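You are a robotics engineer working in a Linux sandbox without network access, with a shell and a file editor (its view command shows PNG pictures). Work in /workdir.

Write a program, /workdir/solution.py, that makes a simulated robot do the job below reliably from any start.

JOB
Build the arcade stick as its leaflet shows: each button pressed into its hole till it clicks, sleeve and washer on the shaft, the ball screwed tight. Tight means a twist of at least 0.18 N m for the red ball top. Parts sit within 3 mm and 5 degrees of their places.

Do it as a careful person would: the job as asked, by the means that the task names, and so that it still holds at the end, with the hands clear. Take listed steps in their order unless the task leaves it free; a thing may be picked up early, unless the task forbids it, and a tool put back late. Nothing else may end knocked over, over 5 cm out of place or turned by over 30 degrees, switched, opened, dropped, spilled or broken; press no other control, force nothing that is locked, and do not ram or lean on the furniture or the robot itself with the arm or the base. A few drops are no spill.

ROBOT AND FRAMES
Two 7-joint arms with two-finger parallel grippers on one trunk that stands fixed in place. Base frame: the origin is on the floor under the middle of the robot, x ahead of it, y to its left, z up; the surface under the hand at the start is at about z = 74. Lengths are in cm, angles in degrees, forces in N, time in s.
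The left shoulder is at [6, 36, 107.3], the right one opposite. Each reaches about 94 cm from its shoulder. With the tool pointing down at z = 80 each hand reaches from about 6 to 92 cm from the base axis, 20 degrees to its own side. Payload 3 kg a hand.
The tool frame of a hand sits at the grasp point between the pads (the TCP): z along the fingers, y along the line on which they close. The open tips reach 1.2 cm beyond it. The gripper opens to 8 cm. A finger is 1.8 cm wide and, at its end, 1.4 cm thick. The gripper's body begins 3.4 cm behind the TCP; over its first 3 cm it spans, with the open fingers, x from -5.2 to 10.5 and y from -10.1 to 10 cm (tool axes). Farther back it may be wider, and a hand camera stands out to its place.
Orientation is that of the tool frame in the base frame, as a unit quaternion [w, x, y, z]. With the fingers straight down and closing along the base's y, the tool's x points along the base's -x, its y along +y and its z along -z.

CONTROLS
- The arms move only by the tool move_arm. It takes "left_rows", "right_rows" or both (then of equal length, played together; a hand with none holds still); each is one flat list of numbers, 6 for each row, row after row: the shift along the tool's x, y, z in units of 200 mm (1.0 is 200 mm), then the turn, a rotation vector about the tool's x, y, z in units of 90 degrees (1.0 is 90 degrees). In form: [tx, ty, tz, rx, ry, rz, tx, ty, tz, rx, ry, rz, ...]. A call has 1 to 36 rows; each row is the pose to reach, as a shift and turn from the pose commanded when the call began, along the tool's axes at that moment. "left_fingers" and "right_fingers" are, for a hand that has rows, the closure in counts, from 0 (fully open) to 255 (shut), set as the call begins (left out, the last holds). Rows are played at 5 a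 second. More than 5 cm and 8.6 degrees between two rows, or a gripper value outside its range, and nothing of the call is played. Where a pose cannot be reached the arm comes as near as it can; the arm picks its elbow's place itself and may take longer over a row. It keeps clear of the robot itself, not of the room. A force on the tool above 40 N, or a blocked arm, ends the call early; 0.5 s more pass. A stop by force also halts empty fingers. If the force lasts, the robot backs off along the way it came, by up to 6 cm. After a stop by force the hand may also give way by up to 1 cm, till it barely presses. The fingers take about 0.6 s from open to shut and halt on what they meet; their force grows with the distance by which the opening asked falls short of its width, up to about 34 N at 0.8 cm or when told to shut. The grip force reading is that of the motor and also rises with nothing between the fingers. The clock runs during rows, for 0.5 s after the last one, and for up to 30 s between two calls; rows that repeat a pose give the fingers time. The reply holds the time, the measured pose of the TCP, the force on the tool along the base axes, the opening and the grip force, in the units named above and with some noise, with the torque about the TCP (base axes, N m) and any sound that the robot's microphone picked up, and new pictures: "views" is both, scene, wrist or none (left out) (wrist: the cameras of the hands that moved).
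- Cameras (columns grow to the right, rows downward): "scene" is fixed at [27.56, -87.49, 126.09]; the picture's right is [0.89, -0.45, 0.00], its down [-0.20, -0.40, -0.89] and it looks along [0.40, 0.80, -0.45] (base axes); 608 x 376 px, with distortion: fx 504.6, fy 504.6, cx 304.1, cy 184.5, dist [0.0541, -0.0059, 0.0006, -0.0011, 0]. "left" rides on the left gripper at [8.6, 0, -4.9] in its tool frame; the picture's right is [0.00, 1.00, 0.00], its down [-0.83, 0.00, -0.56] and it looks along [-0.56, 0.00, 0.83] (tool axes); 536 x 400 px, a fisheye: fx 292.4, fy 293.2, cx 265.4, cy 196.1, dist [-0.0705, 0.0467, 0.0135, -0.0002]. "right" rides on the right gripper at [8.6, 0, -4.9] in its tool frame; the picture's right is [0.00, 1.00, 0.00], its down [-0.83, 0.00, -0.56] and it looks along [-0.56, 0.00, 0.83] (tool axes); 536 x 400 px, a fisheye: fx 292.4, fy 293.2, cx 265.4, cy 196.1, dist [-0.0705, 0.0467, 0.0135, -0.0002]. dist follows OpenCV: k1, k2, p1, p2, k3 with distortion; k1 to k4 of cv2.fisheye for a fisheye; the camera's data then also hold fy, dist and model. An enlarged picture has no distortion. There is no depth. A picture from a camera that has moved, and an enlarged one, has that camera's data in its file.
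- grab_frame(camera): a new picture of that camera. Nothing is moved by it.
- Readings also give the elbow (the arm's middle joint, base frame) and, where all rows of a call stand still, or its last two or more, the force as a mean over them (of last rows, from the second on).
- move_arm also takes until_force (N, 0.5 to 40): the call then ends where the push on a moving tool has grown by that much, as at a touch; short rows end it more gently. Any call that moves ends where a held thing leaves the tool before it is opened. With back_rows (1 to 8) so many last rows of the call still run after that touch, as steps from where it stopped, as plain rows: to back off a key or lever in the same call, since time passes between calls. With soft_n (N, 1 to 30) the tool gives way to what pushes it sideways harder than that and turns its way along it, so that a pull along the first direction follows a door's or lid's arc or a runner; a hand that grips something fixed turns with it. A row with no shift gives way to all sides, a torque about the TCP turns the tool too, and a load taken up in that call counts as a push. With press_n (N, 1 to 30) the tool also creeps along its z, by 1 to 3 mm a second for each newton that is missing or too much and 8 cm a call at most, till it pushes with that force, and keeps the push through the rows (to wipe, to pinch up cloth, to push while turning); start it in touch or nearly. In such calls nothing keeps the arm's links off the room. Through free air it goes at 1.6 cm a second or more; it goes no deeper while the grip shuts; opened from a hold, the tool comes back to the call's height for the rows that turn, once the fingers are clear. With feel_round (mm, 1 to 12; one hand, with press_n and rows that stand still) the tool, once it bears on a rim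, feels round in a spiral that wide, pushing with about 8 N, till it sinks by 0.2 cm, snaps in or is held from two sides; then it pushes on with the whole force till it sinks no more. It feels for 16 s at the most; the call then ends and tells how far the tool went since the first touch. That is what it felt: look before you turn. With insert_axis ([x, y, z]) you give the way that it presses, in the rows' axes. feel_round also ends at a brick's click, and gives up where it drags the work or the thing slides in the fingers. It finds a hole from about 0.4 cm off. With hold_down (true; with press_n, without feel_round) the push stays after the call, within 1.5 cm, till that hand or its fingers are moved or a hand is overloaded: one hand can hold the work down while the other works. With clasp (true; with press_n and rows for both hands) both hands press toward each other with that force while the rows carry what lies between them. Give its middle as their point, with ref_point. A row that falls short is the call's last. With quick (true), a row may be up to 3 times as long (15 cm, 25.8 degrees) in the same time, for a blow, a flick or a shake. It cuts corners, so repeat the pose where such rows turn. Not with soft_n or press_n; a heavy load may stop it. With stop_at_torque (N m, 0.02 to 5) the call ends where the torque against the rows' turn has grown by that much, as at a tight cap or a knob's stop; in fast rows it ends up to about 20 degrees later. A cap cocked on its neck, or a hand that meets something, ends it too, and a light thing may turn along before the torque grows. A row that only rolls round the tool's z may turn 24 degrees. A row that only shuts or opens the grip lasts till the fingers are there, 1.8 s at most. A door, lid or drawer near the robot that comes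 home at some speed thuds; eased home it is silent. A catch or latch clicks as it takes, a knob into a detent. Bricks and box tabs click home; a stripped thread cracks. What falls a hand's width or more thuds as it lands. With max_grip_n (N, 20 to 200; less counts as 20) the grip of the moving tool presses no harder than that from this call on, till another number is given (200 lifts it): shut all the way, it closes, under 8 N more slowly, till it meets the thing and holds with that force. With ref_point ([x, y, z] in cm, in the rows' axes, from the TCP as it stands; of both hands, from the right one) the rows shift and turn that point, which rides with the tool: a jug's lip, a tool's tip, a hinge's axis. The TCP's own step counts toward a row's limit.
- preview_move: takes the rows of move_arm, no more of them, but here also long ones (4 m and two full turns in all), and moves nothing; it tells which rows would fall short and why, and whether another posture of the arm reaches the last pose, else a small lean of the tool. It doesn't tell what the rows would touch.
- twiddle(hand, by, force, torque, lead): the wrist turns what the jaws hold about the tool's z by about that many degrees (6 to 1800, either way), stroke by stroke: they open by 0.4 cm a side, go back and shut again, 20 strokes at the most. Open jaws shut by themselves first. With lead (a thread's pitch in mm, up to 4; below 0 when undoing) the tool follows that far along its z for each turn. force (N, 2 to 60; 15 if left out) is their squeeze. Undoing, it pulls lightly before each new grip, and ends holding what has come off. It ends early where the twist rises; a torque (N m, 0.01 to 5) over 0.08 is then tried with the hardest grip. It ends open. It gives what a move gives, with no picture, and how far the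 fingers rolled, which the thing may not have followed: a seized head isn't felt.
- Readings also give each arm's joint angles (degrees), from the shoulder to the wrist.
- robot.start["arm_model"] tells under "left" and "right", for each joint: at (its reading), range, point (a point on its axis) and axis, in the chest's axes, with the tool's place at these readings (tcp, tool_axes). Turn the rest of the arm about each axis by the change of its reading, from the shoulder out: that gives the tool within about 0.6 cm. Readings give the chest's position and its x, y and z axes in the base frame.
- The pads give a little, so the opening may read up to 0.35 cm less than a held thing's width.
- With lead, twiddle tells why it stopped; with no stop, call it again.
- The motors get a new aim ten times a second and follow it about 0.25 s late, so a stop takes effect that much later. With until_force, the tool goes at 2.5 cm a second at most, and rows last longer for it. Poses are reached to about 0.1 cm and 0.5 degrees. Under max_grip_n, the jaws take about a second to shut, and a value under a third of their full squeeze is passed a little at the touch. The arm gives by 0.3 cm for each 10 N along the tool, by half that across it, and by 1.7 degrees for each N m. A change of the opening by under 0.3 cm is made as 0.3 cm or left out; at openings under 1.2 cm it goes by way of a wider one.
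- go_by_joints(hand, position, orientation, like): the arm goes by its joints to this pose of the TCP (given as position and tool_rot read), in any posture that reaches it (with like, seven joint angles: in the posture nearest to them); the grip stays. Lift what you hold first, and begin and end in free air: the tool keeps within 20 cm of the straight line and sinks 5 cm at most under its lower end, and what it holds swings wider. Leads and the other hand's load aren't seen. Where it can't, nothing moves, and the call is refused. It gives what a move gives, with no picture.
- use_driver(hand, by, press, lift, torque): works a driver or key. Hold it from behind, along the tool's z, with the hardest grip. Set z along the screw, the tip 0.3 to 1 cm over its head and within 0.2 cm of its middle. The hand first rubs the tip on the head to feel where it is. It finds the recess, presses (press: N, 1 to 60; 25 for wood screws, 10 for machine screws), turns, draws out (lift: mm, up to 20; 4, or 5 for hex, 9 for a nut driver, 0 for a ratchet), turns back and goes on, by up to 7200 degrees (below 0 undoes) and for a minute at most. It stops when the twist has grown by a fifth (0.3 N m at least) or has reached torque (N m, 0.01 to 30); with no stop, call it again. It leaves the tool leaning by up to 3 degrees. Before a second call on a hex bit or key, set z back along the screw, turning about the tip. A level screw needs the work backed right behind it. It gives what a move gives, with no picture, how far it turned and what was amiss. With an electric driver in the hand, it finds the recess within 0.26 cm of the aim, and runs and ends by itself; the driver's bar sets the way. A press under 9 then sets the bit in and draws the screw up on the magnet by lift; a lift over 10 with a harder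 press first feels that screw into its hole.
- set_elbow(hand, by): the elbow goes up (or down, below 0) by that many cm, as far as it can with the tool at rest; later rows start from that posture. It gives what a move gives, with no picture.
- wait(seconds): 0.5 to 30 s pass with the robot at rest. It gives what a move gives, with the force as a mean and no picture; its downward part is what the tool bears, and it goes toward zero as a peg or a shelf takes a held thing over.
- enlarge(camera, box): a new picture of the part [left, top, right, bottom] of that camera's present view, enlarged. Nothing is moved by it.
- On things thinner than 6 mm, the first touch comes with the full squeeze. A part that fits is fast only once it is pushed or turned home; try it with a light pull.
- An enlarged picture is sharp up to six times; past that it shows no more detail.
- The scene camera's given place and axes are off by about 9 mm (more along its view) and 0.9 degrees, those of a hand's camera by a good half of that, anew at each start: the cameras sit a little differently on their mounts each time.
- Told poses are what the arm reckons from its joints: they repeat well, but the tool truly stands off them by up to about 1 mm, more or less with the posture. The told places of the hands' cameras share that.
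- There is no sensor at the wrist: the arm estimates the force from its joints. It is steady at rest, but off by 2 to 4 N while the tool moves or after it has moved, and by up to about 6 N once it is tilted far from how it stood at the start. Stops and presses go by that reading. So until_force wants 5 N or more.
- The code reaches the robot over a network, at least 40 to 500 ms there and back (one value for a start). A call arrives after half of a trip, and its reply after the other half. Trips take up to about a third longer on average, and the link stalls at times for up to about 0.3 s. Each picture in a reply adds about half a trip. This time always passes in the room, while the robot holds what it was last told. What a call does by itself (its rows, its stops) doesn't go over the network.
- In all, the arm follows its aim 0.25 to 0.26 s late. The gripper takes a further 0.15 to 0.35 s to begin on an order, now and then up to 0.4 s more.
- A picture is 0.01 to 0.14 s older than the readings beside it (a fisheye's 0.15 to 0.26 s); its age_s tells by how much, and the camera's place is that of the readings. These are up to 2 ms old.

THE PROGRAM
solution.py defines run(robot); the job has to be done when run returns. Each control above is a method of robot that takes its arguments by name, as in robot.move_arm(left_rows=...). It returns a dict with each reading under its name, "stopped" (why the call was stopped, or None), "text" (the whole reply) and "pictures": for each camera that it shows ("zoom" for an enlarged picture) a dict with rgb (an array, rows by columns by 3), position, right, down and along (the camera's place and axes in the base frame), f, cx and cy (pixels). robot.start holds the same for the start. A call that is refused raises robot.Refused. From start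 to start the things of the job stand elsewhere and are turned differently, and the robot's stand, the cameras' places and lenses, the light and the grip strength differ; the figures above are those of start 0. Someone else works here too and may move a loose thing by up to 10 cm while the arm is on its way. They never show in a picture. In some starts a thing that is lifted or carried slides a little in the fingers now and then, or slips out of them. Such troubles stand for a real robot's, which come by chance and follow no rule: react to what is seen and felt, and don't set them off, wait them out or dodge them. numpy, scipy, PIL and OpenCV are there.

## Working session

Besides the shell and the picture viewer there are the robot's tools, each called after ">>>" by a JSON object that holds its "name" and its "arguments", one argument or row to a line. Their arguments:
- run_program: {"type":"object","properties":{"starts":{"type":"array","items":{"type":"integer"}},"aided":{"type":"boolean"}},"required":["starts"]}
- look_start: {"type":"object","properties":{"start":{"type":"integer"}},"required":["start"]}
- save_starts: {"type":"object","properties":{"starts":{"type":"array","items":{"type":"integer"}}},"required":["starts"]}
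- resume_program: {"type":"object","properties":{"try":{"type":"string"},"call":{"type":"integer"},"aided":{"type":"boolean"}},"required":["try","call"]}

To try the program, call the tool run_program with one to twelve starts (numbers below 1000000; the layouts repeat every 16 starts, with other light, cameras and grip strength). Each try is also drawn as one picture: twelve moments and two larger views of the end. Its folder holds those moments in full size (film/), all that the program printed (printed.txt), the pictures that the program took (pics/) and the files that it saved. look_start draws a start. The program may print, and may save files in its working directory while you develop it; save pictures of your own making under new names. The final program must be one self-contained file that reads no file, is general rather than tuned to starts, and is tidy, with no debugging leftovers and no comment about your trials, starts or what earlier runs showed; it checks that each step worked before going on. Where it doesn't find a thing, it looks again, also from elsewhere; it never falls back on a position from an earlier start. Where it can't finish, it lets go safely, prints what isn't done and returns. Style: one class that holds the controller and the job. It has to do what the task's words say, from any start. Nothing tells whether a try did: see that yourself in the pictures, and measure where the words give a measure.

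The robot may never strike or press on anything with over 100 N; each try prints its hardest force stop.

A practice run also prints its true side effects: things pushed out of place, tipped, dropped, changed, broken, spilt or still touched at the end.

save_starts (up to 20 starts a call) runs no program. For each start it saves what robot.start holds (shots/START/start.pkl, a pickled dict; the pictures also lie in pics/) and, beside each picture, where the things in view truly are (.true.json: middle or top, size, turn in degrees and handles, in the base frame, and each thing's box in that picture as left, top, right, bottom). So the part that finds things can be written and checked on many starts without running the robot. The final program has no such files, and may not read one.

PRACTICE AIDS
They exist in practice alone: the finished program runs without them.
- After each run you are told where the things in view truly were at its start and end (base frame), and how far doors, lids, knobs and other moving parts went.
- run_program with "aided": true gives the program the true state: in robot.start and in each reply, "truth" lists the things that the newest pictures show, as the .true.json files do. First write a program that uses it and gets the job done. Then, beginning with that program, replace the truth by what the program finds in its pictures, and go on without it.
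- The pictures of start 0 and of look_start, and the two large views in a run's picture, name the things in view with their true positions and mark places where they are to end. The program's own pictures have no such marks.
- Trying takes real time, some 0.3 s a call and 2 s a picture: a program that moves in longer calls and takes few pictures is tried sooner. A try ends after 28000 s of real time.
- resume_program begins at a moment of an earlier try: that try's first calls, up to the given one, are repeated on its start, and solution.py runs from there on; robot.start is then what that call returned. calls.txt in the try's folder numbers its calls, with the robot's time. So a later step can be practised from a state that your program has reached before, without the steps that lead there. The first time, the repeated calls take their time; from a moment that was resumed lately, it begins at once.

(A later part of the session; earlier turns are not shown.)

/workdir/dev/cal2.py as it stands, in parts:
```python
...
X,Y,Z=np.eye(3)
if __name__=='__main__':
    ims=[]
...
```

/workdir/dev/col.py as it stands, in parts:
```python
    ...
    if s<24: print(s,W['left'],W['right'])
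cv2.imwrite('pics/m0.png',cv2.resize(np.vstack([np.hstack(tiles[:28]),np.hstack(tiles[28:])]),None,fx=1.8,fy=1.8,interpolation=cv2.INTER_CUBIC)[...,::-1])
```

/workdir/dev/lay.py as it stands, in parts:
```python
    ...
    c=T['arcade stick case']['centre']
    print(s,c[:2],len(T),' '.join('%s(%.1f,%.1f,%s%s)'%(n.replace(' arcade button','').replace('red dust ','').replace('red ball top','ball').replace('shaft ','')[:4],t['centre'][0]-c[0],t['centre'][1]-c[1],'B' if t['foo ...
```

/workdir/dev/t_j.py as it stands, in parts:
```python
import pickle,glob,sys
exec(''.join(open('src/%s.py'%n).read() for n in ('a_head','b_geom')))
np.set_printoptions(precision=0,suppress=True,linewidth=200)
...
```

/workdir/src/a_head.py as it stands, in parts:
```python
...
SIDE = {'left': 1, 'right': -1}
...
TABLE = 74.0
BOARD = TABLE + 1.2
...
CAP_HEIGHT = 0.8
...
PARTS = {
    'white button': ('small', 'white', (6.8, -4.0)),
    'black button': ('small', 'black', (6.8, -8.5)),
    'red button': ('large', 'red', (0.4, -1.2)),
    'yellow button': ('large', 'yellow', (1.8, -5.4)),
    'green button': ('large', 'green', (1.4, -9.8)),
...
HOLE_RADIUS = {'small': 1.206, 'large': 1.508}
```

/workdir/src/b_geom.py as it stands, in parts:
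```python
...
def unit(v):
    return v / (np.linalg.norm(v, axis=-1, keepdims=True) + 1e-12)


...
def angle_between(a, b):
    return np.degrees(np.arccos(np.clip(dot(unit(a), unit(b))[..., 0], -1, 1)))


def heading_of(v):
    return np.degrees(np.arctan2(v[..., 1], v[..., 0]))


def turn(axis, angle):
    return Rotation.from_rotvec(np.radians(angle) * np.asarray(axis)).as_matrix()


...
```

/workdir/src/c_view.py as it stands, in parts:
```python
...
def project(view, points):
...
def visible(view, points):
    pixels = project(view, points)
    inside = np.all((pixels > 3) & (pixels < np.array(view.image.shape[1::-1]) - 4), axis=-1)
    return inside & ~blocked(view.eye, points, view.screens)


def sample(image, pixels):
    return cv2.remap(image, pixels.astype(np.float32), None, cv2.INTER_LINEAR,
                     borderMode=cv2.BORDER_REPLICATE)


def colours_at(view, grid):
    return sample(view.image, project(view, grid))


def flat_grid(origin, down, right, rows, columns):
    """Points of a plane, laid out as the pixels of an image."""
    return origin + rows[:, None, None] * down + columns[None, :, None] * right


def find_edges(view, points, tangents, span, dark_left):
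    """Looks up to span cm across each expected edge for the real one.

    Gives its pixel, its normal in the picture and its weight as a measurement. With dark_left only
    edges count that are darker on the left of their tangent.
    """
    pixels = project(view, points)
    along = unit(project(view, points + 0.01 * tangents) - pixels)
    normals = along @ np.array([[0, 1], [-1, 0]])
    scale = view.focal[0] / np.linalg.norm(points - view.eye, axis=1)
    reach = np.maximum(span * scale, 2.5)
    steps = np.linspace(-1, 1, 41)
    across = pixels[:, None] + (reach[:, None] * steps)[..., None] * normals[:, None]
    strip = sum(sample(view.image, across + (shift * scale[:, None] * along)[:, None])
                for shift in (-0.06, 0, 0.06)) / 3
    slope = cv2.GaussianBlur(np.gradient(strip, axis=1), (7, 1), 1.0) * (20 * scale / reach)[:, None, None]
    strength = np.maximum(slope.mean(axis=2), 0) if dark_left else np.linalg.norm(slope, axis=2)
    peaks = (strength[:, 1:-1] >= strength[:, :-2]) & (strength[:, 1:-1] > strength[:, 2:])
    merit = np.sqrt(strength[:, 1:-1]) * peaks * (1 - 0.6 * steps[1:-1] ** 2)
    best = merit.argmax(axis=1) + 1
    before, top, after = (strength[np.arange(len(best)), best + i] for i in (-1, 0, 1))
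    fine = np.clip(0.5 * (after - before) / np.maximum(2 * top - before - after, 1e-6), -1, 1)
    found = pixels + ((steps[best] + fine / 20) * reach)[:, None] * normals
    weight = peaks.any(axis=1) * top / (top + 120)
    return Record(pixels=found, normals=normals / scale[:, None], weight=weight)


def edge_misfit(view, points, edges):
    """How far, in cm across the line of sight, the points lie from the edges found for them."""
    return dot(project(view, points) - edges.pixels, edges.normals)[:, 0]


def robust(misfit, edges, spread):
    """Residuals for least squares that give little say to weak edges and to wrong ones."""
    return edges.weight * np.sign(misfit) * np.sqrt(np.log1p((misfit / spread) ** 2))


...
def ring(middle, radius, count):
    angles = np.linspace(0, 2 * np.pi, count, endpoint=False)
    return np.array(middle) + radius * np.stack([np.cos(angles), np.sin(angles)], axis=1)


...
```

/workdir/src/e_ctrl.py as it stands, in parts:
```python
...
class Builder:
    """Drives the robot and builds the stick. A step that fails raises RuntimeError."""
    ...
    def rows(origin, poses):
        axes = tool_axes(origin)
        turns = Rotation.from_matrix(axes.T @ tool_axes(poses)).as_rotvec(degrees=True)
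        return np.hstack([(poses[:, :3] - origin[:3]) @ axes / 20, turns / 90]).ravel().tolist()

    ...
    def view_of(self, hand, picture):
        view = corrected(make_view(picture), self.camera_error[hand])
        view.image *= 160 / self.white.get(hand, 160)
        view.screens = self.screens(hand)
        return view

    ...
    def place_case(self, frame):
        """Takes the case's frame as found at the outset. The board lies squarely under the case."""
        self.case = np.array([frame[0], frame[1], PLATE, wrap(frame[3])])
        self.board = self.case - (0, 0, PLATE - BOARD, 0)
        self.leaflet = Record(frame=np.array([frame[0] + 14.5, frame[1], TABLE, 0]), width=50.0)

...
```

```bash
cd /workdir && cat > src/d_part.py <<'E'
# ---------------------------------------------------------------- the shapes of the parts


def button_shape(body):
    flange, cap = body + 0.19, body - 0.21
    return Record(outline=[(-1.3, body - 0.2), (-1.0, body), (0.5, body), (0.501, flange),
                           (0.8, flange), (0.9, cap), (1.2, cap), (1.3, cap - 0.4)],
                  rims=[(-1.3, body - 0.2), (-1.0, body), (0.5, flange), (0.8, flange),
                        (0.92, cap + 0.02), (1.2, cap)],
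                  radius=flange, half=1.3, lying=(83, flange - 0.07),
                  mounted=[(flange, 0.4), (cap, CAP_HEIGHT)])


# Every part is round about an axis that points up when it is in place. outline and rims (the
# circles that show as edges) are (height above the middle, radius); lying is the tilt and the
# height of the middle on its side; mounted is (radius, height above the plate).
SHAPES = {
    'large': button_shape(1.475),
    'small': button_shape(1.18),
    'sleeve': Record(outline=[(-1.35, 0.62), (-1.25, 0.66), (1.25, 0.66), (1.35, 0.62)],
                     rims=[(-1.33, 0.64), (1.33, 0.64), (-1.35, 0.475), (1.35, 0.475)],
                     radius=0.66, half=1.35, lying=(90, 0.66), mounted=[(0.66, 2.7)]),
    'washer': Record(outline=[(-0.1, 1.9), (0.1, 1.9)], rims=[(-0.1, 1.9), (0.1, 1.9), (0.1, 0.73)],
                     radius=1.9, half=0.1, lying=None, mounted=[(1.9, 0.2)]),
    'ball': Record(radius=1.75, half=1.65, lying=None, mounted=[(1.75, 6.2)]),
}


def part_edges(kind, centre, axis, eye):
    """Points, 0.2 cm apart, and tangents of the edges that the part shows to the eye."""
    shape, sight = SHAPES[kind], eye - centre
    if kind == 'ball':
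        axis, ratio = unit(sight), shape.radius / np.linalg.norm(sight)
        shape = Record(outline=[], rims=[shape.radius * np.array([ratio, np.sqrt(1 - ratio ** 2)])])
    side = unit(np.cross(axis, sight + 1e-4 * np.array([1, 2, 3])))
    front = np.cross(side, axis)
    points, tangents = [], []
    for height, radius in shape.rims:
        outward = ring((0, 0), 1, int(radius * 31)) @ np.array([front, side])
        points.append(centre + height * axis + radius * outward)
        tangents.append(np.cross(axis, outward))
    for (z0, r0), (z1, r1) in zip(shape.outline, shape.outline[1:]):
        grazing = (r0 + (r1 - r0) / (z1 - z0) * (sight @ axis - z0)) / max(sight @ front, 1e-6)
        if z1 - z0 > 0.2 and abs(grazing) < 0.9:
            count = int((z1 - z0) / 0.2)
            share = (np.arange(count)[:, None] + 0.5) / count
            for sign in (-1, 1):
                outward = grazing * front + sign * np.sqrt(1 - grazing ** 2) * side
                way = (z1 - z0) * axis + (r1 - r0) * outward
                points.append(centre + z0 * axis + r0 * outward + share * way)
                tangents.append(np.tile(unit(way), (count, 1)))
    points, tangents = np.vstack(points), np.vstack(tangents)
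    if not shape.outline:
        return points, tangents
    rays = (points - centre)[:, None] + np.linspace(0.1, 4, 50)[:, None] * unit(eye - points)[:, None]
    limit = np.interp(rays @ axis, *np.transpose(shape.outline), left=0, right=0)
    hidden = np.any(np.linalg.norm(np.cross(rays, axis), axis=2) < limit - 0.02, axis=1)
    return points[~hidden], tangents[~hidden]


def standing_room(thing):
    """The upright cylinder (x, y, radius, top) that a loose thing stays within."""
    if thing.axis is None:
        return thing.centre[0], thing.centre[1], 2.2, thing.centre[2] + 1.8
    shape = SHAPES[PARTS[thing.name][0]]
    level, slant = abs(thing.axis[2]), np.hypot(*thing.axis[:2])
    if thing.name == 'ball':
        level, slant = 1, 0
    return (thing.centre[0], thing.centre[1], np.hypot(shape.radius, shape.half * slant) + 0.1,
            thing.centre[2] + shape.half * level + shape.radius * slant + 0.1)


# ---------------------------------------------------------------- finding the parts

# Hue range, least and most saturation, least and most brightness, with the plate's grey at 160.
COLOURS = {
    'red': (345, 372, 0.33, 1, 35, 999),
    'orange': (13, 32, 0.66, 1, 60, 999),
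    'yellow': (38, 62, 0.62, 1, 60, 999),
    'green': (105, 142, 0.5, 1, 30, 999),
    'blue': (205, 236, 0.55, 1, 40, 999),
    'purple': (255, 295, 0.35, 1, 35, 999),
    'white': (0, 360, 0, 0.16, 135, 999),
    'black': (0, 360, 0, 0.24, 0, 100),
}


def colour_mask(image, colour):
    first, last, pale, vivid, dark, bright = COLOURS[colour]
    hue, _, value = cv2.split(cv2.cvtColor(image, cv2.COLOR_RGB2HSV))
    saturation = np.ptp(image, axis=2) / np.maximum(value, 45)
    return ((hue - first) % 360 <= last - first) & (pale <= saturation) & (saturation <= vivid) \
        & (dark <= value) & (value <= bright)


def make_patch(view, point):
    """The surroundings of a point, seen squarely at a fixed scale, and their edges by direction."""
    forward = unit(point - view.eye)
    right = unit(np.cross(view.axes[:, 1], forward))
    cells = np.arange(-80, 81) / 20
    grid = flat_grid(point, np.cross(forward, right), right, cells, cells)
    image = cv2.GaussianBlur(view.image, (0, 0), view.focal[0] / np.linalg.norm(point - view.eye) / 40)
    image = sample(image, project(view, grid))
    shown = visible(view, grid)
    down, across = np.gradient(np.sqrt(image + 10), axis=(0, 1))
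    slopes = [np.linalg.norm(across * np.cos(a) + down * np.sin(a), axis=2)
              for a in np.radians(np.arange(0, 180, 15))]
    edges = [np.maximum(slope - slopes[i - 6], 0) * shown for i, slope in enumerate(slopes)]
    edges = [cv2.dilate((edge / (edge + 0.35)).astype(np.float32), None) for edge in edges]
    camera = Record(eye=view.eye, axes=np.stack([right, np.cross(forward, right), forward], axis=1),
                    focal=20 * np.linalg.norm(point - view.eye), middle=80, bend=None)
    return Record(image=image, grid=grid, shown=shown, camera=camera,
                  edges=np.pad(np.where(shown, edges, 0.25), ((0, 0), (30, 30), (30, 30))))


def slide_part(patch, kind, guess, reach):
    """Shifts a guessed pose across the patch, by up to reach cm, to where its edges fit best."""
    camera, span = patch.camera, int(20 * reach)
    points, tangents = part_edges(kind, guess.centre, guess.axis, camera.eye)
    pixels = project(camera, points)
    along = project(camera, points + 0.01 * tangents) - pixels
    bins = np.round((heading_of(along) + 90) / 15).astype(int) % 12
    corners = np.clip(np.round(pixels).astype(int), 0, 160) + 30 - span
    scores = sum(patch.edges[b, row:row + 2 * span + 1, column:column + 2 * span + 1] - 0.3
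                 for b, (column, row) in zip(bins, corners))
    best = np.unravel_index(scores.argmax(), scores.shape)
    pixel = project(camera, guess.centre) + np.array(best[::-1]) - span
    ray = camera.axes @ np.append(pixel - camera.middle, camera.focal)
    centre = camera.eye + ray * ((guess.centre - camera.eye) @ guess.plane) / (ray @ guess.plane)
    return scores[best], Record(**{**vars(guess), 'centre': centre, 'kind': kind})


def fit_part(view, guess):
    """Refines a pose on the edges of the view, within the guess's leeway along its frame's axes.

    The result has a share (of its edges that were found) and a score (which grows with their length).
    """
    def moved(state, points):
        rotation = Rotation.from_rotvec(guess.frame @ state[3:], degrees=True).as_matrix()
        return guess.centre + guess.frame @ state[:3] + points @ rotation.T, rotation

    def residuals(state, spread):
        misfit = edge_misfit(view, moved(state, body)[0], edges)
        return np.append(robust(misfit, edges, spread), state / guess.leeway)

    state = np.zeros(6)
    for span in (0.25, 0.15, 0.09, 0.06):
        centre, rotation = moved(state, np.zeros(3))
        points, tangents = part_edges(guess.kind, centre, rotation @ guess.axis, view.eye)
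        shown = visible(view, points)
        if shown.sum() < 15:
            return Record(share=0, score=-np.inf)
        body = (points[shown] - centre) @ rotation
        edges = find_edges(view, points[shown], tangents[shown], span, False)
        state = least_squares(residuals, state, args=(span / 2,), max_nfev=8, x_scale=guess.leeway).x
    support = edges.weight * np.exp(-(edge_misfit(view, moved(state, body)[0], edges) / 0.05) ** 2)
    centre, rotation = moved(state, np.zeros(3))
    return Record(kind=guess.kind, centre=centre, axis=rotation @ guess.axis, share=support.mean(),
                  score=np.sum(support - 0.3) - guess.doubt)


def resting_poses(kind, point, floor):
    """Guesses for a part that rests on the floor near the point."""
    shape, guesses = SHAPES[kind], []
    stances = [(0, shape.half, 0)]
    if shape.lying:
        stances += [(*shape.lying, heading) for heading in range(0, 180 if kind == 'sleeve' else 360, 15)]
    if kind in HOLE_RADIUS:
        stances.append((180, shape.half, 0))
    for tilt, height, heading in stances:
        frame = turn(Z, heading)
        leeway = (1, 1, 0.03, 0.3, 0.3, 1) if tilt % 180 == 0 else (1, 1, 0.03, 1, 1, 15)
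        guesses.append(Record(centre=np.append(point[:2], floor + height), frame=frame, plane=Z,
                              axis=frame @ turn(Y, tilt) @ Z, leeway=np.array(leeway), doubt=0))
    return guesses


E
cat > dev/t_fit.py <<'E'
import pickle,glob,sys,time
exec(''.join(open('src/%s.py'%n).read() for n in ('a_head','b_geom','c_view','d_part','e_ctrl')))
np.set_printoptions(precision=2,suppress=True,linewidth=200)
NAME={'shaft-sleeve':'sleeve','red-dust-washer':'washer','red-ball-top':'ball'}
def load(f):
    d=pickle.load(open(f,'rb')); b=Builder.__new__(Builder); h=d['hand']
    b.now=d['now']; b.shoulder={k:np.array([6,36*s,107.3]) for k,s in SIDE.items()}; b.camera_error={h:d['error']}; b.white={h:d['white']} if d['white'] is not None else {}
    b.place_case(d['case']); b.leaflet.frame[0]+=3; b.loose=[]; b.fitted=d['fitted']; b.held=None
    return d,b,b.view_of(h,d['pic'])
def draw(view,r,c,size=200,rad=2.8):
    p=make_patch(view,c); cam=p.camera; k=size/(2*rad)
    cells=(np.arange(size)-size/2)/k; g=flat_grid(c,cam.axes[:,1],cam.axes[:,0],cells,cells)
    im=(np.clip(colours_at(view,g)/255,0,1)**0.7*255).astype(np.uint8)
    if r is not None and r.share>0:
        pts,_=part_edges(r.kind,r.centre,r.axis,view.eye); pts=pts[visible(view,pts)]
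        for u in (project(cam,pts)-80)/20*k+size/2: cv2.circle(im,tuple((u*16).astype(int)),10,(0,255,255),-1,cv2.LINE_AA,4)
        cv2.putText(im,'%s %.2f %.0f t%.0f'%(r.kind,r.share,r.score,angle_between(r.axis,Z)),(2,12),0,0.4,(255,255,0))
    return im
def sheet(ims,cols,out='pics/m0.png'):
    ims=ims+[np.zeros_like(ims[0])]*(-len(ims)%cols)
    cv2.imwrite(out,np.vstack([np.hstack(ims[i:i+cols]) for i in range(0,len(ims),cols)])[...,::-1])
if __name__=='__main__':
    rng=np.random.default_rng(0); rows=[]; ims=[]; t0=time.time()
    for f in sorted(sum([glob.glob(a) for a in sys.argv[1:]],[])):
        d,b,v=load(f); tag=d['tag']; name=NAME.get(tag.replace(' ','-'),tag.replace(' arcade',''))
        T=[t for t in d['truth'] if t['name']==tag]
        if not T: continue
        T=T[0]; c=np.array(T['centre']); kind,col,_=PARTS[name]
        floor=TABLE if T['foot_top_z'][0]<74.6 else T['foot_top_z'][0]
        g=c+np.r_[rng.uniform(-.8,.8,2),0]; patch=make_patch(v,g)
        kinds={k for k,cc,_ in PARTS.values() if cc==col}
        res=[]
        for k in kinds:
            fl=floor if (k=='washer')==(name=='washer') else (BOARD if name=='washer' else floor)
            sl=sorted([slide_part(patch,k,q,1.4) for q in resting_poses(k,g,fl)],key=lambda a:-a[0])
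            res+=[fit_part(v,q) for _,q in sl[:3]]
        res.sort(key=lambda r:-r.score); r=res[0]; tilt=angle_between(r.axis,Z)
        rival=[q for q in res[1:] if q.share>0 and (q.kind!=r.kind or angle_between(q.axis,r.axis)>25)]
        ok=r.kind==kind and (kind=='ball' or abs(tilt-T['tilt'])<10) and np.abs(r.centre-c).max()<0.3
        rows.append((kind,T['tilt'],ok,r.share,r.score,rival[0].score if rival else -99,*(r.centre-c),(r.centre-c)[:2]@unit((v.eye-c)[:2])))
        if not ok or r.share<0.4 or (rival and rival[0].score>r.score-8):
            print(f[5:-6],T['tilt'],ok,r.kind,'%.2f %.0f %.0f'%(r.share,r.score,tilt),r.centre-c,rival and (rival[0].kind,round(rival[0].score))); ims.append(draw(v,r,c,300))
    for key in sorted({(r[0],r[1] if r[0]!='ball' else 0) for r in rows}):
        a=np.array([r[2:] for r in rows if (r[0],r[1] if r[0]!='ball' else 0)==key],float); g=a[a[:,0]>0]
        print(key,len(a),len(g),'share',g[:,1].mean().round(2),g[:,1].min().round(2) if len(g) else 0,'score',g[:,2:4].mean(0).round(),'err',g[:,4:].mean(0),g[:,4:].std(0))
    print((time.time()-t0)/len(rows))
    if ims: sheet(ims[:24],6)
E
python3 dev/t_fit.py 'runs/01[12]_*/p*_z.pkl' 2>&1 | tail -50
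```

```text
  ret = _var(a, axis=axis, dtype=dtype, out=out, ddof=ddof,
numpy/_core/_methods.py:180: RuntimeWarning: invalid value encountered in divide
  arrmean = um.true_divide(arrmean, div, out=arrmean,
numpy/_core/_methods.py:211: RuntimeWarning: invalid value encountered in divide
  ret = um.true_divide(
011_start8/p019_shaft-sleeve 0 True sleeve 0.80 33 0 [-0.01 -0.11 -0.07] ('small', 26)
011_start8/p020_red-ball-top 154 False large 0.58 50 83 [-0.07 -0.12 -0.11] ('large', 41)
011_start8/p021_red-ball-top 154 False large 0.58 49 82 [-0.09 -0.01 -0.12] ('large', 42)
011_start8/p022_red-ball-top 154 False large 0.52 35 83 [-0.16 -0.   -0.12] ('large', 34)
011_start8/p024_black-arcade-button 0 True small 0.66 42 0 [-0.11 -0.17 -0.05] ('small', 37)
012_start18/p016_red-ball-top 0 False large 0.48 30 83 [-0.02 -0.04 -0.12] ('ball', 30)
012_start18/p017_red-ball-top 0 False large 0.49 33 82 [-0.06  0.05 -0.14] ('large', 31)
012_start18/p018_red-ball-top 0 False large 0.47 30 81 [-0.07 -0.08 -0.13] ('ball', 28)
012_start35/p020_shaft-sleeve 90 False small 0.56 38 82 [0.79 0.17 0.71] ('small', 34)
012_start35/p021_shaft-sleeve 90 False small 0.64 45 84 [ 1.29 -0.14  0.7 ] ('small', 44)
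012_start35/p023_red-ball-top 103 False large 0.57 47 83 [ 0.02 -0.01 -0.1 ] ('large', 44)
012_start35/p024_red-ball-top 103 False large 0.58 49 81 [ 0.06  0.08 -0.1 ] ('large', 41)
012_start35/p025_red-ball-top 103 False large 0.54 42 82 [-0.07  0.12 -0.11] ('large', 39)
012_start44/p018_shaft-sleeve 0 True sleeve 0.81 34 0 [-0.03  0.17 -0.06] ('small', 26)
012_start44/p021_black-arcade-button 0 True small 0.70 47 0 [-0.03  0.11 -0.05] ('small', 42)
012_start44/p022_red-ball-top 0 False large 0.53 40 82 [-0.    0.1  -0.13] ('large', 36)
012_start44/p023_red-ball-top 0 False large 0.53 40 82 [-0.06  0.14 -0.13] ('large', 35)
012_start44/p024_red-ball-top 0 False large 0.52 34 180 [-0.16  0.31 -0.39] ('large', 33)
012_start44/p030_blue-arcade-button 20 False large 0.53 37 84 [-0.22  0.1  -0.13] ('large', 33)
012_start44/p031_blue-arcade-button 20 False large 0.62 45 0 [-0.09 -0.23 -0.39] ('large', 37)
012_start57/p018_red-ball-top 0 False large 0.52 38 82 [ 0.02  0.07 -0.14] ('large', 37)
012_start57/p019_red-ball-top 0 False large 0.54 43 82 [-0.05  0.17 -0.12] ('large', 37)
012_start57/p020_red-ball-top 0 False large 0.50 35 82 [-0.07  0.04 -0.13] ('large', 35)
012_start57/p021_shaft-sleeve 0 True sleeve 0.83 35 0 [-0.08  0.05 -0.06] ('small', 28)
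012_start57/p028_red-arcade-button 83 True large 0.48 30 83 [ 0.17  0.08 -0.  ] ('large', 25)
012_start61/p018_shaft-sleeve 90 False small 0.51 31 83 [-0.22 -0.22  0.71] ('small', 31)
012_start61/p019_shaft-sleeve 90 False small 0.56 37 83 [-0.24  0.91  0.7 ] ('small', 36)
012_start61/p021_red-ball-top 0 False large 0.58 47 0 [-0.22 -0.32 -0.39] ('large', 42)
012_start61/p022_red-ball-top 0 False large 0.63 56 83 [-0.01 -0.02 -0.12] ('large', 47)
012_start61/p023_red-ball-top 0 False large 0.56 45 81 [-0.11 -0.05 -0.11] ('large', 45)
012_start61/p024_black-arcade-button 0 True small 0.68 52 0 [-0.05  0.04 -0.04] ('small', 46)
012_start74/p022_red-ball-top 80 False large 0.52 34 84 [-0.05 -0.07 -0.1 ] ('ball', 29)
012_start74/p023_red-ball-top 80 False large 0.49 33 82 [ 0.13  0.16 -0.11] ('large', 30)
012_start74/p024_red-ball-top 80 True ball 0.84 29 0 [-0.01  0.16 -0.05] ('large', 27)
('ball', 0) 21 1 share 0.84 0.84 score [29. 27.] err [-0.01  0.16 -0.05 -0.16] [0. 0. 0. 0.]
('large', 0) 32 32 share 0.73 0.66 score [71. 38.] err [-0.02  0.03 -0.06 -0.03] [0.05 0.05 0.01 0.05]
('large', 20) 2 0 share nan 0 score [nan nan] err [nan nan nan nan] [nan nan nan nan]
('large', 83) 14 14 share 0.66 0.48 score [62. 26.] err [-0.03 -0.   -0.03 -0.06] [0.09 0.06 0.02 0.06]
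('large', 180) 4 4 share 0.75 0.7 score [69. 32.] err [ 0.01  0.05  0.01 -0.04] [0.04 0.07 0.01 0.07]
('sleeve', 0) 5 5 share 0.81 0.8 score [33. 24.] err [-0.02  0.03 -0.06  0.06] [0.06 0.1  0.01 0.08]
('sleeve', 90) 4 0 share nan 0 score [nan nan] err [nan nan nan nan] [nan nan nan nan]
('small', 0) 24 24 share 0.72 0.6 score [53. 35.] err [-0.01  0.01 -0.05  0.02] [0.07 0.09 0.01 0.08]
('small', 180) 4 4 share 0.77 0.64 score [61. 38.] err [-0.01 -0.01 -0.05  0.05] [0.03 0.06 0.01 0.05]
('washer', 0) 7 7 share 0.91 0.89 score [66. 31.] err [-0.02  0.02 -0.02  0.03] [0.06 0.08 0.03 0.08]
0.27682608009403586
```

```bash
cd /workdir && python3 - <<'E'
s=open('src/c_view.py').read()
a=s.index("    reach = np.maximum(span * scale, 2.5)"); b=s.index("def edge_misfit")
s=s[:a]+'''    step = np.maximum(max(span / 12, 0.015) * scale, 0.25)
    offsets = np.arange(-18, 19)
    across = pixels[:, None] + (step[:, None] * offsets)[..., None] * normals[:, None]
    strip = sum(sample(view.image, across + (shift * scale[:, None] * along)[:, None])
                for shift in np.linspace(-0.08, 0.08, 5)) / 5
    slope = cv2.GaussianBlur(np.gradient(strip, axis=1), (9, 1), 1.5)[:, 5:-5]
    strength = np.maximum(slope.mean(axis=2), 0) if dark_left else np.linalg.norm(slope, axis=2)
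    strength *= (scale / step)[:, None] / np.sqrt(strip.mean(axis=(1, 2)) + 10)[:, None]
    peaks = (strength[:, 1:-1] >= strength[:, :-2]) & (strength[:, 1:-1] > strength[:, 2:])
    nearness = np.exp(-(offsets[6:-6] * (step / scale)[:, None] / span) ** 2)
    best = (strength[:, 1:-1] * peaks * nearness).argmax(axis=1) + 1
    before, top, after = (strength[np.arange(len(best)), best + i] for i in (-1, 0, 1))
    fine = np.clip(0.5 * (after - before) / np.maximum(2 * top - before - after, 1e-6), -1, 1)
    found = pixels + ((best - 13 + fine) * step)[:, None] * normals
    weight = peaks.any(axis=1) * top ** 2 / (top ** 2 + FAINT_EDGE ** 2)
    return Record(pixels=found, normals=normals / scale[:, None], weight=weight)


'''+s[b:]
s=s.replace("def find_edges(","FAINT_EDGE = 12.0\n\n\ndef find_edges(")
open('src/c_view.py','w').write(s)
E
sed -i 's/^import pickle,glob,sys,time/import pickle,glob,sys,time,warnings; warnings.simplefilter("ignore")/' dev/t_fit.py
python3 dev/t_fit.py 'runs/01[12]_*/p*_z.pkl' 2>&1 | tail -40
```

```text
011_start8/p021_red-ball-top 154 True ball 0.92 33 0 [-0.09 -0.04 -0.09] ('large', 25)
012_start35/p024_red-ball-top 103 True ball 0.94 34 0 [ 0.04  0.11 -0.06] ('large', 27)
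012_start44/p030_blue-arcade-button 20 False large 0.42 19 84 [-0.22  0.12 -0.13] ('large', 19)
012_start44/p031_blue-arcade-button 20 False large 0.55 35 0 [-0.09 -0.21 -0.39] ('large', 28)
012_start57/p020_red-ball-top 0 True ball 0.79 26 0 [-0.07  0.08 -0.13] ('washer', 20)
012_start57/p028_red-arcade-button 83 True large 0.36 10 82 [ 0.16  0.1  -0.02] ('washer', 6)
('ball', 0) 21 21 share 0.91 0.79 score [32. 18.] err [-0.04  0.04 -0.09 -0.02] [0.05 0.09 0.03 0.08]
('large', 0) 32 32 share 0.71 0.64 score [68. 20.] err [-0.03  0.04 -0.07 -0.05] [0.05 0.05 0.02 0.04]
('large', 20) 2 0 share nan 0 score [nan nan] err [nan nan nan nan] [nan nan nan nan]
('large', 83) 14 14 share 0.66 0.36 score [61.  8.] err [-0.03  0.01 -0.04 -0.07] [0.09 0.07 0.02 0.06]
('large', 180) 4 4 share 0.74 0.69 score [68. 19.] err [ 0.01  0.05  0.02 -0.03] [0.04 0.07 0.01 0.07]
('sleeve', 0) 5 5 share 0.85 0.81 score [36.  9.] err [-0.02  0.03 -0.06  0.06] [0.06 0.09 0.01 0.08]
('sleeve', 90) 4 4 share 0.76 0.72 score [30. 13.] err [ 0.04 -0.01  0.06  0.05] [0.1  0.02 0.   0.07]
('small', 0) 24 24 share 0.68 0.58 score [48. 18.] err [-0.02  0.02 -0.06  0.02] [0.07 0.09 0.01 0.08]
('small', 180) 4 4 share 0.77 0.62 score [61. 26.] err [-0.01 -0.02 -0.05  0.05] [0.03 0.06 0.01 0.05]
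('washer', 0) 7 7 share 0.9 0.84 score [66.  4.] err [-0.02  0.02 -0.02  0.02] [0.06 0.08 0.03 0.08]
0.31077577721359384
```

View /workdir/pics/m0.png

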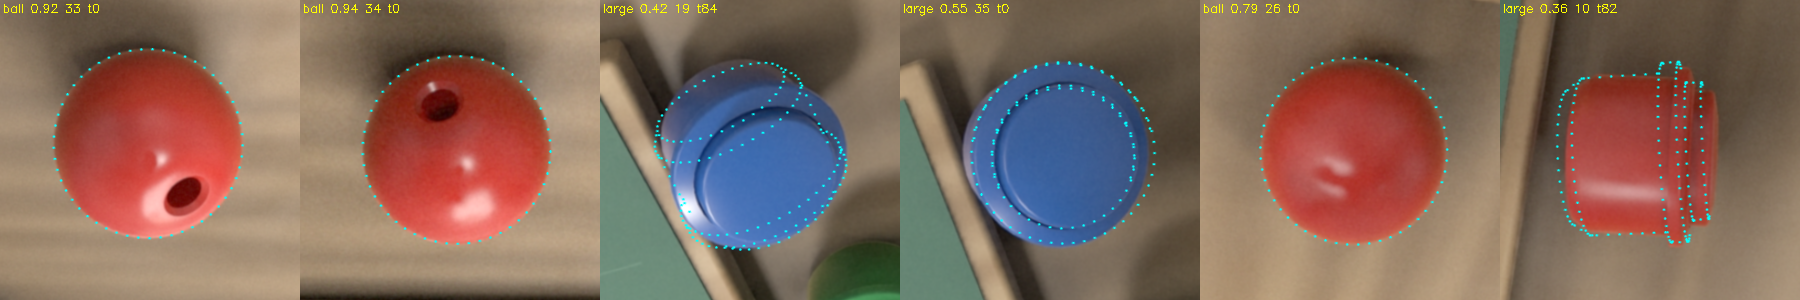

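```bash
cd /workdir && ls -la . src dev runs && cat src/a_head.py src/b_geom.py
```

```text
.:
total 68
drwxr-xr-x  8 agent agent  4096 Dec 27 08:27 .
drwxr-xr-x 22 root  root   4096 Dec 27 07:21 ..
drwxr-xr-x  2 agent agent  4096 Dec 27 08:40 dev
drwxr-xr-x  2 agent agent  4096 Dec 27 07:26 pics
drwxr-xr-x 16 agent agent  4096 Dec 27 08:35 runs
drwxr-xr-x 58 agent agent  4096 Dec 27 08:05 shots
-rw-r--r--  1 agent agent 34623 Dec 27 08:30 solution.py
drwxr-xr-x  2 agent agent  4096 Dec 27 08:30 src
drwxr-xr-x  3 agent agent  4096 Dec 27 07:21 start0

dev:
total 120
drwxr-xr-x 2 agent agent  4096 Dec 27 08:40 .
drwxr-xr-x 8 agent agent  4096 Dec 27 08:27 ..
-rw-r--r-- 1 agent agent  3336 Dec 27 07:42 base.py
-rw-r--r-- 1 agent agent   864 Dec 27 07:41 cal1.npy
-rw-r--r-- 1 agent agent  3972 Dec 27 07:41 cal1.py
-rw-r--r-- 1 agent agent  1071 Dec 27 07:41 cal2.py
-rw-r--r-- 1 agent agent  1335 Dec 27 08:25 col.py
-rw-r--r-- 1 agent agent   745 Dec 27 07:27 e1.py
-rw-r--r-- 1 agent agent  2327 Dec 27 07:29 e2.py
-rw-r--r-- 1 agent agent  3019 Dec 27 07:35 e3.py
-rw-r--r-- 1 agent agent  3514 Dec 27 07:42 e4.py
-rw-r--r-- 1 agent agent   898 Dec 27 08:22 e5.py
-rw-r--r-- 1 agent agent  2499 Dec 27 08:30 g1.py
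-rw-r--r-- 1 agent agent  1567 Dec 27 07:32 geo.py
-rw-r--r-- 1 agent agent   677 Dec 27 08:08 lay.py
-rw-r--r-- 1 agent agent 40459 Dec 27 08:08 layouts.pkl
-rw-r--r-- 1 agent agent   689 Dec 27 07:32 mont.py
-rw-r--r-- 1 agent agent   558 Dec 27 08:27 t_arm.py
-rw-r--r-- 1 agent agent   594 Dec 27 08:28 t_case.py
-rw-r--r-- 1 agent agent  3514 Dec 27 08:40 t_fit.py
-rw-r--r-- 1 agent agent   472 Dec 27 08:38 t_j.py

runs:
total 64
drwxr-xr-x 16 agent agent 4096 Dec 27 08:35 .
drwxr-xr-x  8 agent agent 4096 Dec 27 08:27 ..
drwxr-xr-x  3 agent agent 4096 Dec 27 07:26 002_start3
drwxr-xr-x  4 agent agent 4096 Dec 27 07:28 003_start1
drwxr-xr-x  4 agent agent 4096 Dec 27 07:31 004_start3
drwxr-xr-x  4 agent agent 4096 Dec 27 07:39 005_start1
drwxr-xr-x  4 agent agent 4096 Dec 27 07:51 006_start1
drwxr-xr-x  4 agent agent 4096 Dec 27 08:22 009_start3
drwxr-xr-x  4 agent agent 4096 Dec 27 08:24 010_start3
drwxr-xr-x  4 agent agent 4096 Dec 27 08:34 011_start8
drwxr-xr-x  4 agent agent 4096 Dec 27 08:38 012_start18
drwxr-xr-x  4 agent agent 4096 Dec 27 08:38 012_start35
drwxr-xr-x  4 agent agent 4096 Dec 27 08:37 012_start44
drwxr-xr-x  4 agent agent 4096 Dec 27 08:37 012_start57
drwxr-xr-x  4 agent agent 4096 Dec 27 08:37 012_start61
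drwxr-xr-x  4 agent agent 4096 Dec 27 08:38 012_start74

src:
total 60
drwxr-xr-x 2 agent agent  4096 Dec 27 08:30 .
drwxr-xr-x 8 agent agent  4096 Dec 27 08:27 ..
-rw-r--r-- 1 agent agent  1915 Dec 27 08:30 a_head.py
-rw-r--r-- 1 agent agent  5569 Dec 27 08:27 b_geom.py
-rw-r--r-- 1 agent agent  8886 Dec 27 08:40 c_view.py
-rw-r--r-- 1 agent agent  9312 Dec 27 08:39 d_part.py
-rw-r--r-- 1 agent agent 15796 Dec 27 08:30 e_ctrl.py
"""Builds the arcade stick in the order of its leaflet, with two arms and their hand cameras.

Lengths are in cm and angles in degrees. A pose of a tool is (x, y, z, yaw, pitch, roll): with all
three angles at zero the fingers point down and the camera is on the robot's side. The case's own
frame has its origin in the middle of the top plate, x toward the logo and y toward the shaft.
"""
from itertools import product
from types import SimpleNamespace as Record

import cv2
import numpy as np
from scipy.optimize import least_squares
from scipy.spatial.transform import Rotation

X, Y, Z = np.eye(3)
DOWN = np.diag([-1.0, 1.0, -1.0])
SIDE = {'left': 1, 'right': -1}
OTHER = {'left': 'right', 'right': 'left'}
YAWS = np.arange(-220.0, 221.0, 10.0)

# ---------------------------------------------------------------- the kit

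TABLE = 74.0
BOARD = TABLE + 1.2
PLATE = BOARD + 5.0
CASE_HALF = np.array([9.5, 15.0])
BOARD_HALF = np.array([11.5, 33.0])
PEGS = [(-0.5, 20.5), (-7.5, 24.0), (-0.5, 28.0)]
SHAFT = (-1.2, 8.2)
SHAFT_HEIGHT = 3.7
CAP_HEIGHT = 0.8
GREY_PRINT = [(-7.6, -15), (9.5, -15), (9.5, 0), (6.85, 2.95), (5.7, 15), (-4.2, 15), (-6.85, 2.4)]
LEAFLET_WIDTH, LEAFLET_SLANT, LEAFLET_LEAN = 42.0, 30.3, 29.0

# Each part with its shape, its colour and its place on the plate, in the leaflet's order.
PARTS = {
    'white button': ('small', 'white', (6.8, -4.0)),
    'black button': ('small', 'black', (6.8, -8.5)),
    'red button': ('large', 'red', (0.4, -1.2)),
    'yellow button': ('large', 'yellow', (1.8, -5.4)),
    'green button': ('large', 'green', (1.4, -9.8)),
    'blue button': ('large', 'blue', (-4.4, -0.6)),
    'orange button': ('large', 'orange', (-3.0, -4.8)),
    'purple button': ('large', 'purple', (-3.4, -9.2)),
    'sleeve': ('sleeve', 'black', SHAFT),
    'washer': ('washer', 'red', SHAFT),
    'ball': ('ball', 'red', SHAFT),
}
HOLE_RADIUS = {'small': 1.206, 'large': 1.508}

# ---------------------------------------------------------------- geometry


def unit(v):
    return v / (np.linalg.norm(v, axis=-1, keepdims=True) + 1e-12)


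def dot(a, b):
    return np.sum(a * b, axis=-1, keepdims=True)


def wrap(angle):
    return (angle + 180) % 360 - 180


def angle_between(a, b):
    return np.degrees(np.arccos(np.clip(dot(unit(a), unit(b))[..., 0], -1, 1)))


def heading_of(v):
    return np.degrees(np.arctan2(v[..., 1], v[..., 0]))


def turn(axis, angle):
    return Rotation.from_rotvec(np.radians(angle) * np.asarray(axis)).as_matrix()


def combinations(*values):
    """One flat array for each argument, which together run through all their combinations."""
    return [grid.ravel() for grid in np.meshgrid(*[np.array(v, float) for v in values])]


def tool_axes(poses):
    return Rotation.from_euler('ZYX', poses[..., 3:], degrees=True).as_matrix() @ DOWN


def poses_with(point, in_tool, yaw, pitch, roll=0.0):
    """The poses with these angles that put a point of the tool frame on a point of the room."""
    angles = np.stack(np.broadcast_arrays(np.atleast_1d(yaw), pitch, roll), axis=-1)
    poses = np.hstack([np.zeros_like(angles, float), angles])
    in_tool = np.broadcast_to(in_tool, angles.shape)
    poses[:, :3] = point - np.einsum('nij,nj->ni', tool_axes(poses), in_tool)
    return poses


def raised(pose, by):
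    return pose + np.array([0, 0, by, 0, 0, 0])


def interpolate(corners, step=4.5, swing=8.0):
    """Poses from corner to corner, the first left out, each within one row of the one before."""
    poses = []
    for a, b in zip(corners[:-1], corners[1:]):
        yaw, pitch, roll = np.abs(b[3:] - a[3:])
        count = max(np.linalg.norm(b[:3] - a[:3]) / step, (np.hypot(yaw, pitch) + roll) / swing)
        poses += list(np.linspace(a, b, int(count) + 2)[1:])
    return np.array(poses)


def on_frame(frame, points):
    """Room coordinates of points (x, y) or (x, y, z) of a level frame (x, y, z, yaw)."""
    points = np.asarray(points, float)
    return frame[:3] + points @ turn(Z, frame[3])[:, :points.shape[-1]].T


def in_frame(frame, points):
    return (points - frame[:3]) @ turn(Z, frame[3])


def make_box(origin, axes, low, high):
    low, high = np.array(low, float), np.array(high, float)
    return Record(centre=origin + axes @ (low + high) / 2, axes=axes, half=np.abs(high - low) / 2)


def box_distance(box, points):
    beyond = np.abs((points - box.centre) @ box.axes) - box.half
    return np.linalg.norm(np.maximum(beyond, 0), axis=-1) + np.minimum(beyond.max(axis=-1), 0)


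def post_distance(post, points):
    """Distance from an upright cylinder (x, y, radius, top) that has no lower end."""
    aside = np.hypot(points[..., 0] - post[0], points[..., 1] - post[1]) - post[2]
    above = points[..., 2] - post[3]
    outside = np.hypot(np.maximum(aside, 0), np.maximum(above, 0))
    return outside + np.minimum(np.maximum(aside, above), 0)


def blocked(eye, points, boxes):
    """Tells for each point whether one of the boxes lies between it and the eye."""
    hit = np.zeros(np.broadcast_shapes(eye.shape, points.shape)[:-1], bool)
    for box in boxes:
        start = (eye - box.centre) @ box.axes
        way = (points - eye) @ box.axes + 1e-9
        a, b = (-box.half - start) / way, (box.half - start) / way
        enter, leave = np.minimum(a, b).max(axis=-1), np.maximum(a, b).min(axis=-1)
        hit |= (enter < leave) & (enter < 1) & (leave > 0)
    return hit


def hand_shape():
    """Points on the hand, in the tool frame: x, y, z, radius, and the jaw they move with."""
    rows = []
    for z, half, thick in [(1.2, 0.9, 1.4), (0.3, 0.9, 1.4), (-0.6, 0.9, 1.5), (-1.3, 1.0, 2.1),
                           (-2.0, 1.05, 2.6), (-3.0, 1.05, 2.6)]:
        for x, y, jaw in product((-half, 0, half), (0, thick / 2, thick), (-1, 1)):
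            rows.append((x, y * jaw, z, 0, jaw))
    solid = [product((-1.8, -0.6, 0.6, 1.8), np.linspace(-10.1, 10.1, 19), [-3.4]),
             product((-2.4, 2.4), np.linspace(-10.1, 10.1, 9), [-6.0]),
             product((-3.2, 3.2), np.linspace(-10.4, 10.4, 7), [-10.0]),
             product((-5.2, -4.1, -3.0), (-1.6, -0.5, 0.5, 1.6), [-4.45]),
             product([-5.2], (-1.6, 0, 1.6), [-8.0])]
    solid += [product([x], (-1.7, -0.6, 0.6, 1.7), [z])
              for x, z in [(10.1, -5.3), (8.8, -5.6), (7.4, -6.2), (11.0, -6.8), (11.6, -8.2)]]
    rows += [(*point, 0, 0) for points in solid for point in points]
    rows += [(0, 0, -13.0, 4.6, 0), (0, 0, -17.0, 4.6, 0), (0, 0, -21.0, 5.5, 0)]
    return np.array(rows, float)


HAND_SHAPE = hand_shape()


def arm_posture(shoulder, poses):
    """The wrist's centre, the way up the forearm and the hand's twist, with the elbow on top."""
    axes = tool_axes(poses)
    along = axes[..., 2]
    flange = poses[:, :3] - 20.7 * along
    forearm = inward = unit(shoulder - flange)
    for _ in range(3):
        link = unit(np.cross(along, np.cross(forearm + 0.15 * inward, along)))
        wrist = flange + 8.8 * link
        span = np.linalg.norm(shoulder - wrist, axis=-1, keepdims=True)
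        line = (shoulder - wrist) / span
        rise = np.arccos(np.clip((39.3 ** 2 + span ** 2 - 32.7 ** 2) / (78.6 * span), -1, 1))
        rise += np.radians(12.1)
        forearm = line * np.cos(rise) + unit(Z - dot(Z, line) * line) * np.sin(rise)
    twist = np.degrees(np.arctan2(dot(link, axes[..., 1]), dot(link, axes[..., 0])))[:, 0]
    level = poses[:, 3] - heading_of(poses[:, :3] - shoulder)
    return wrist, forearm, level + wrap(twist - level)
```

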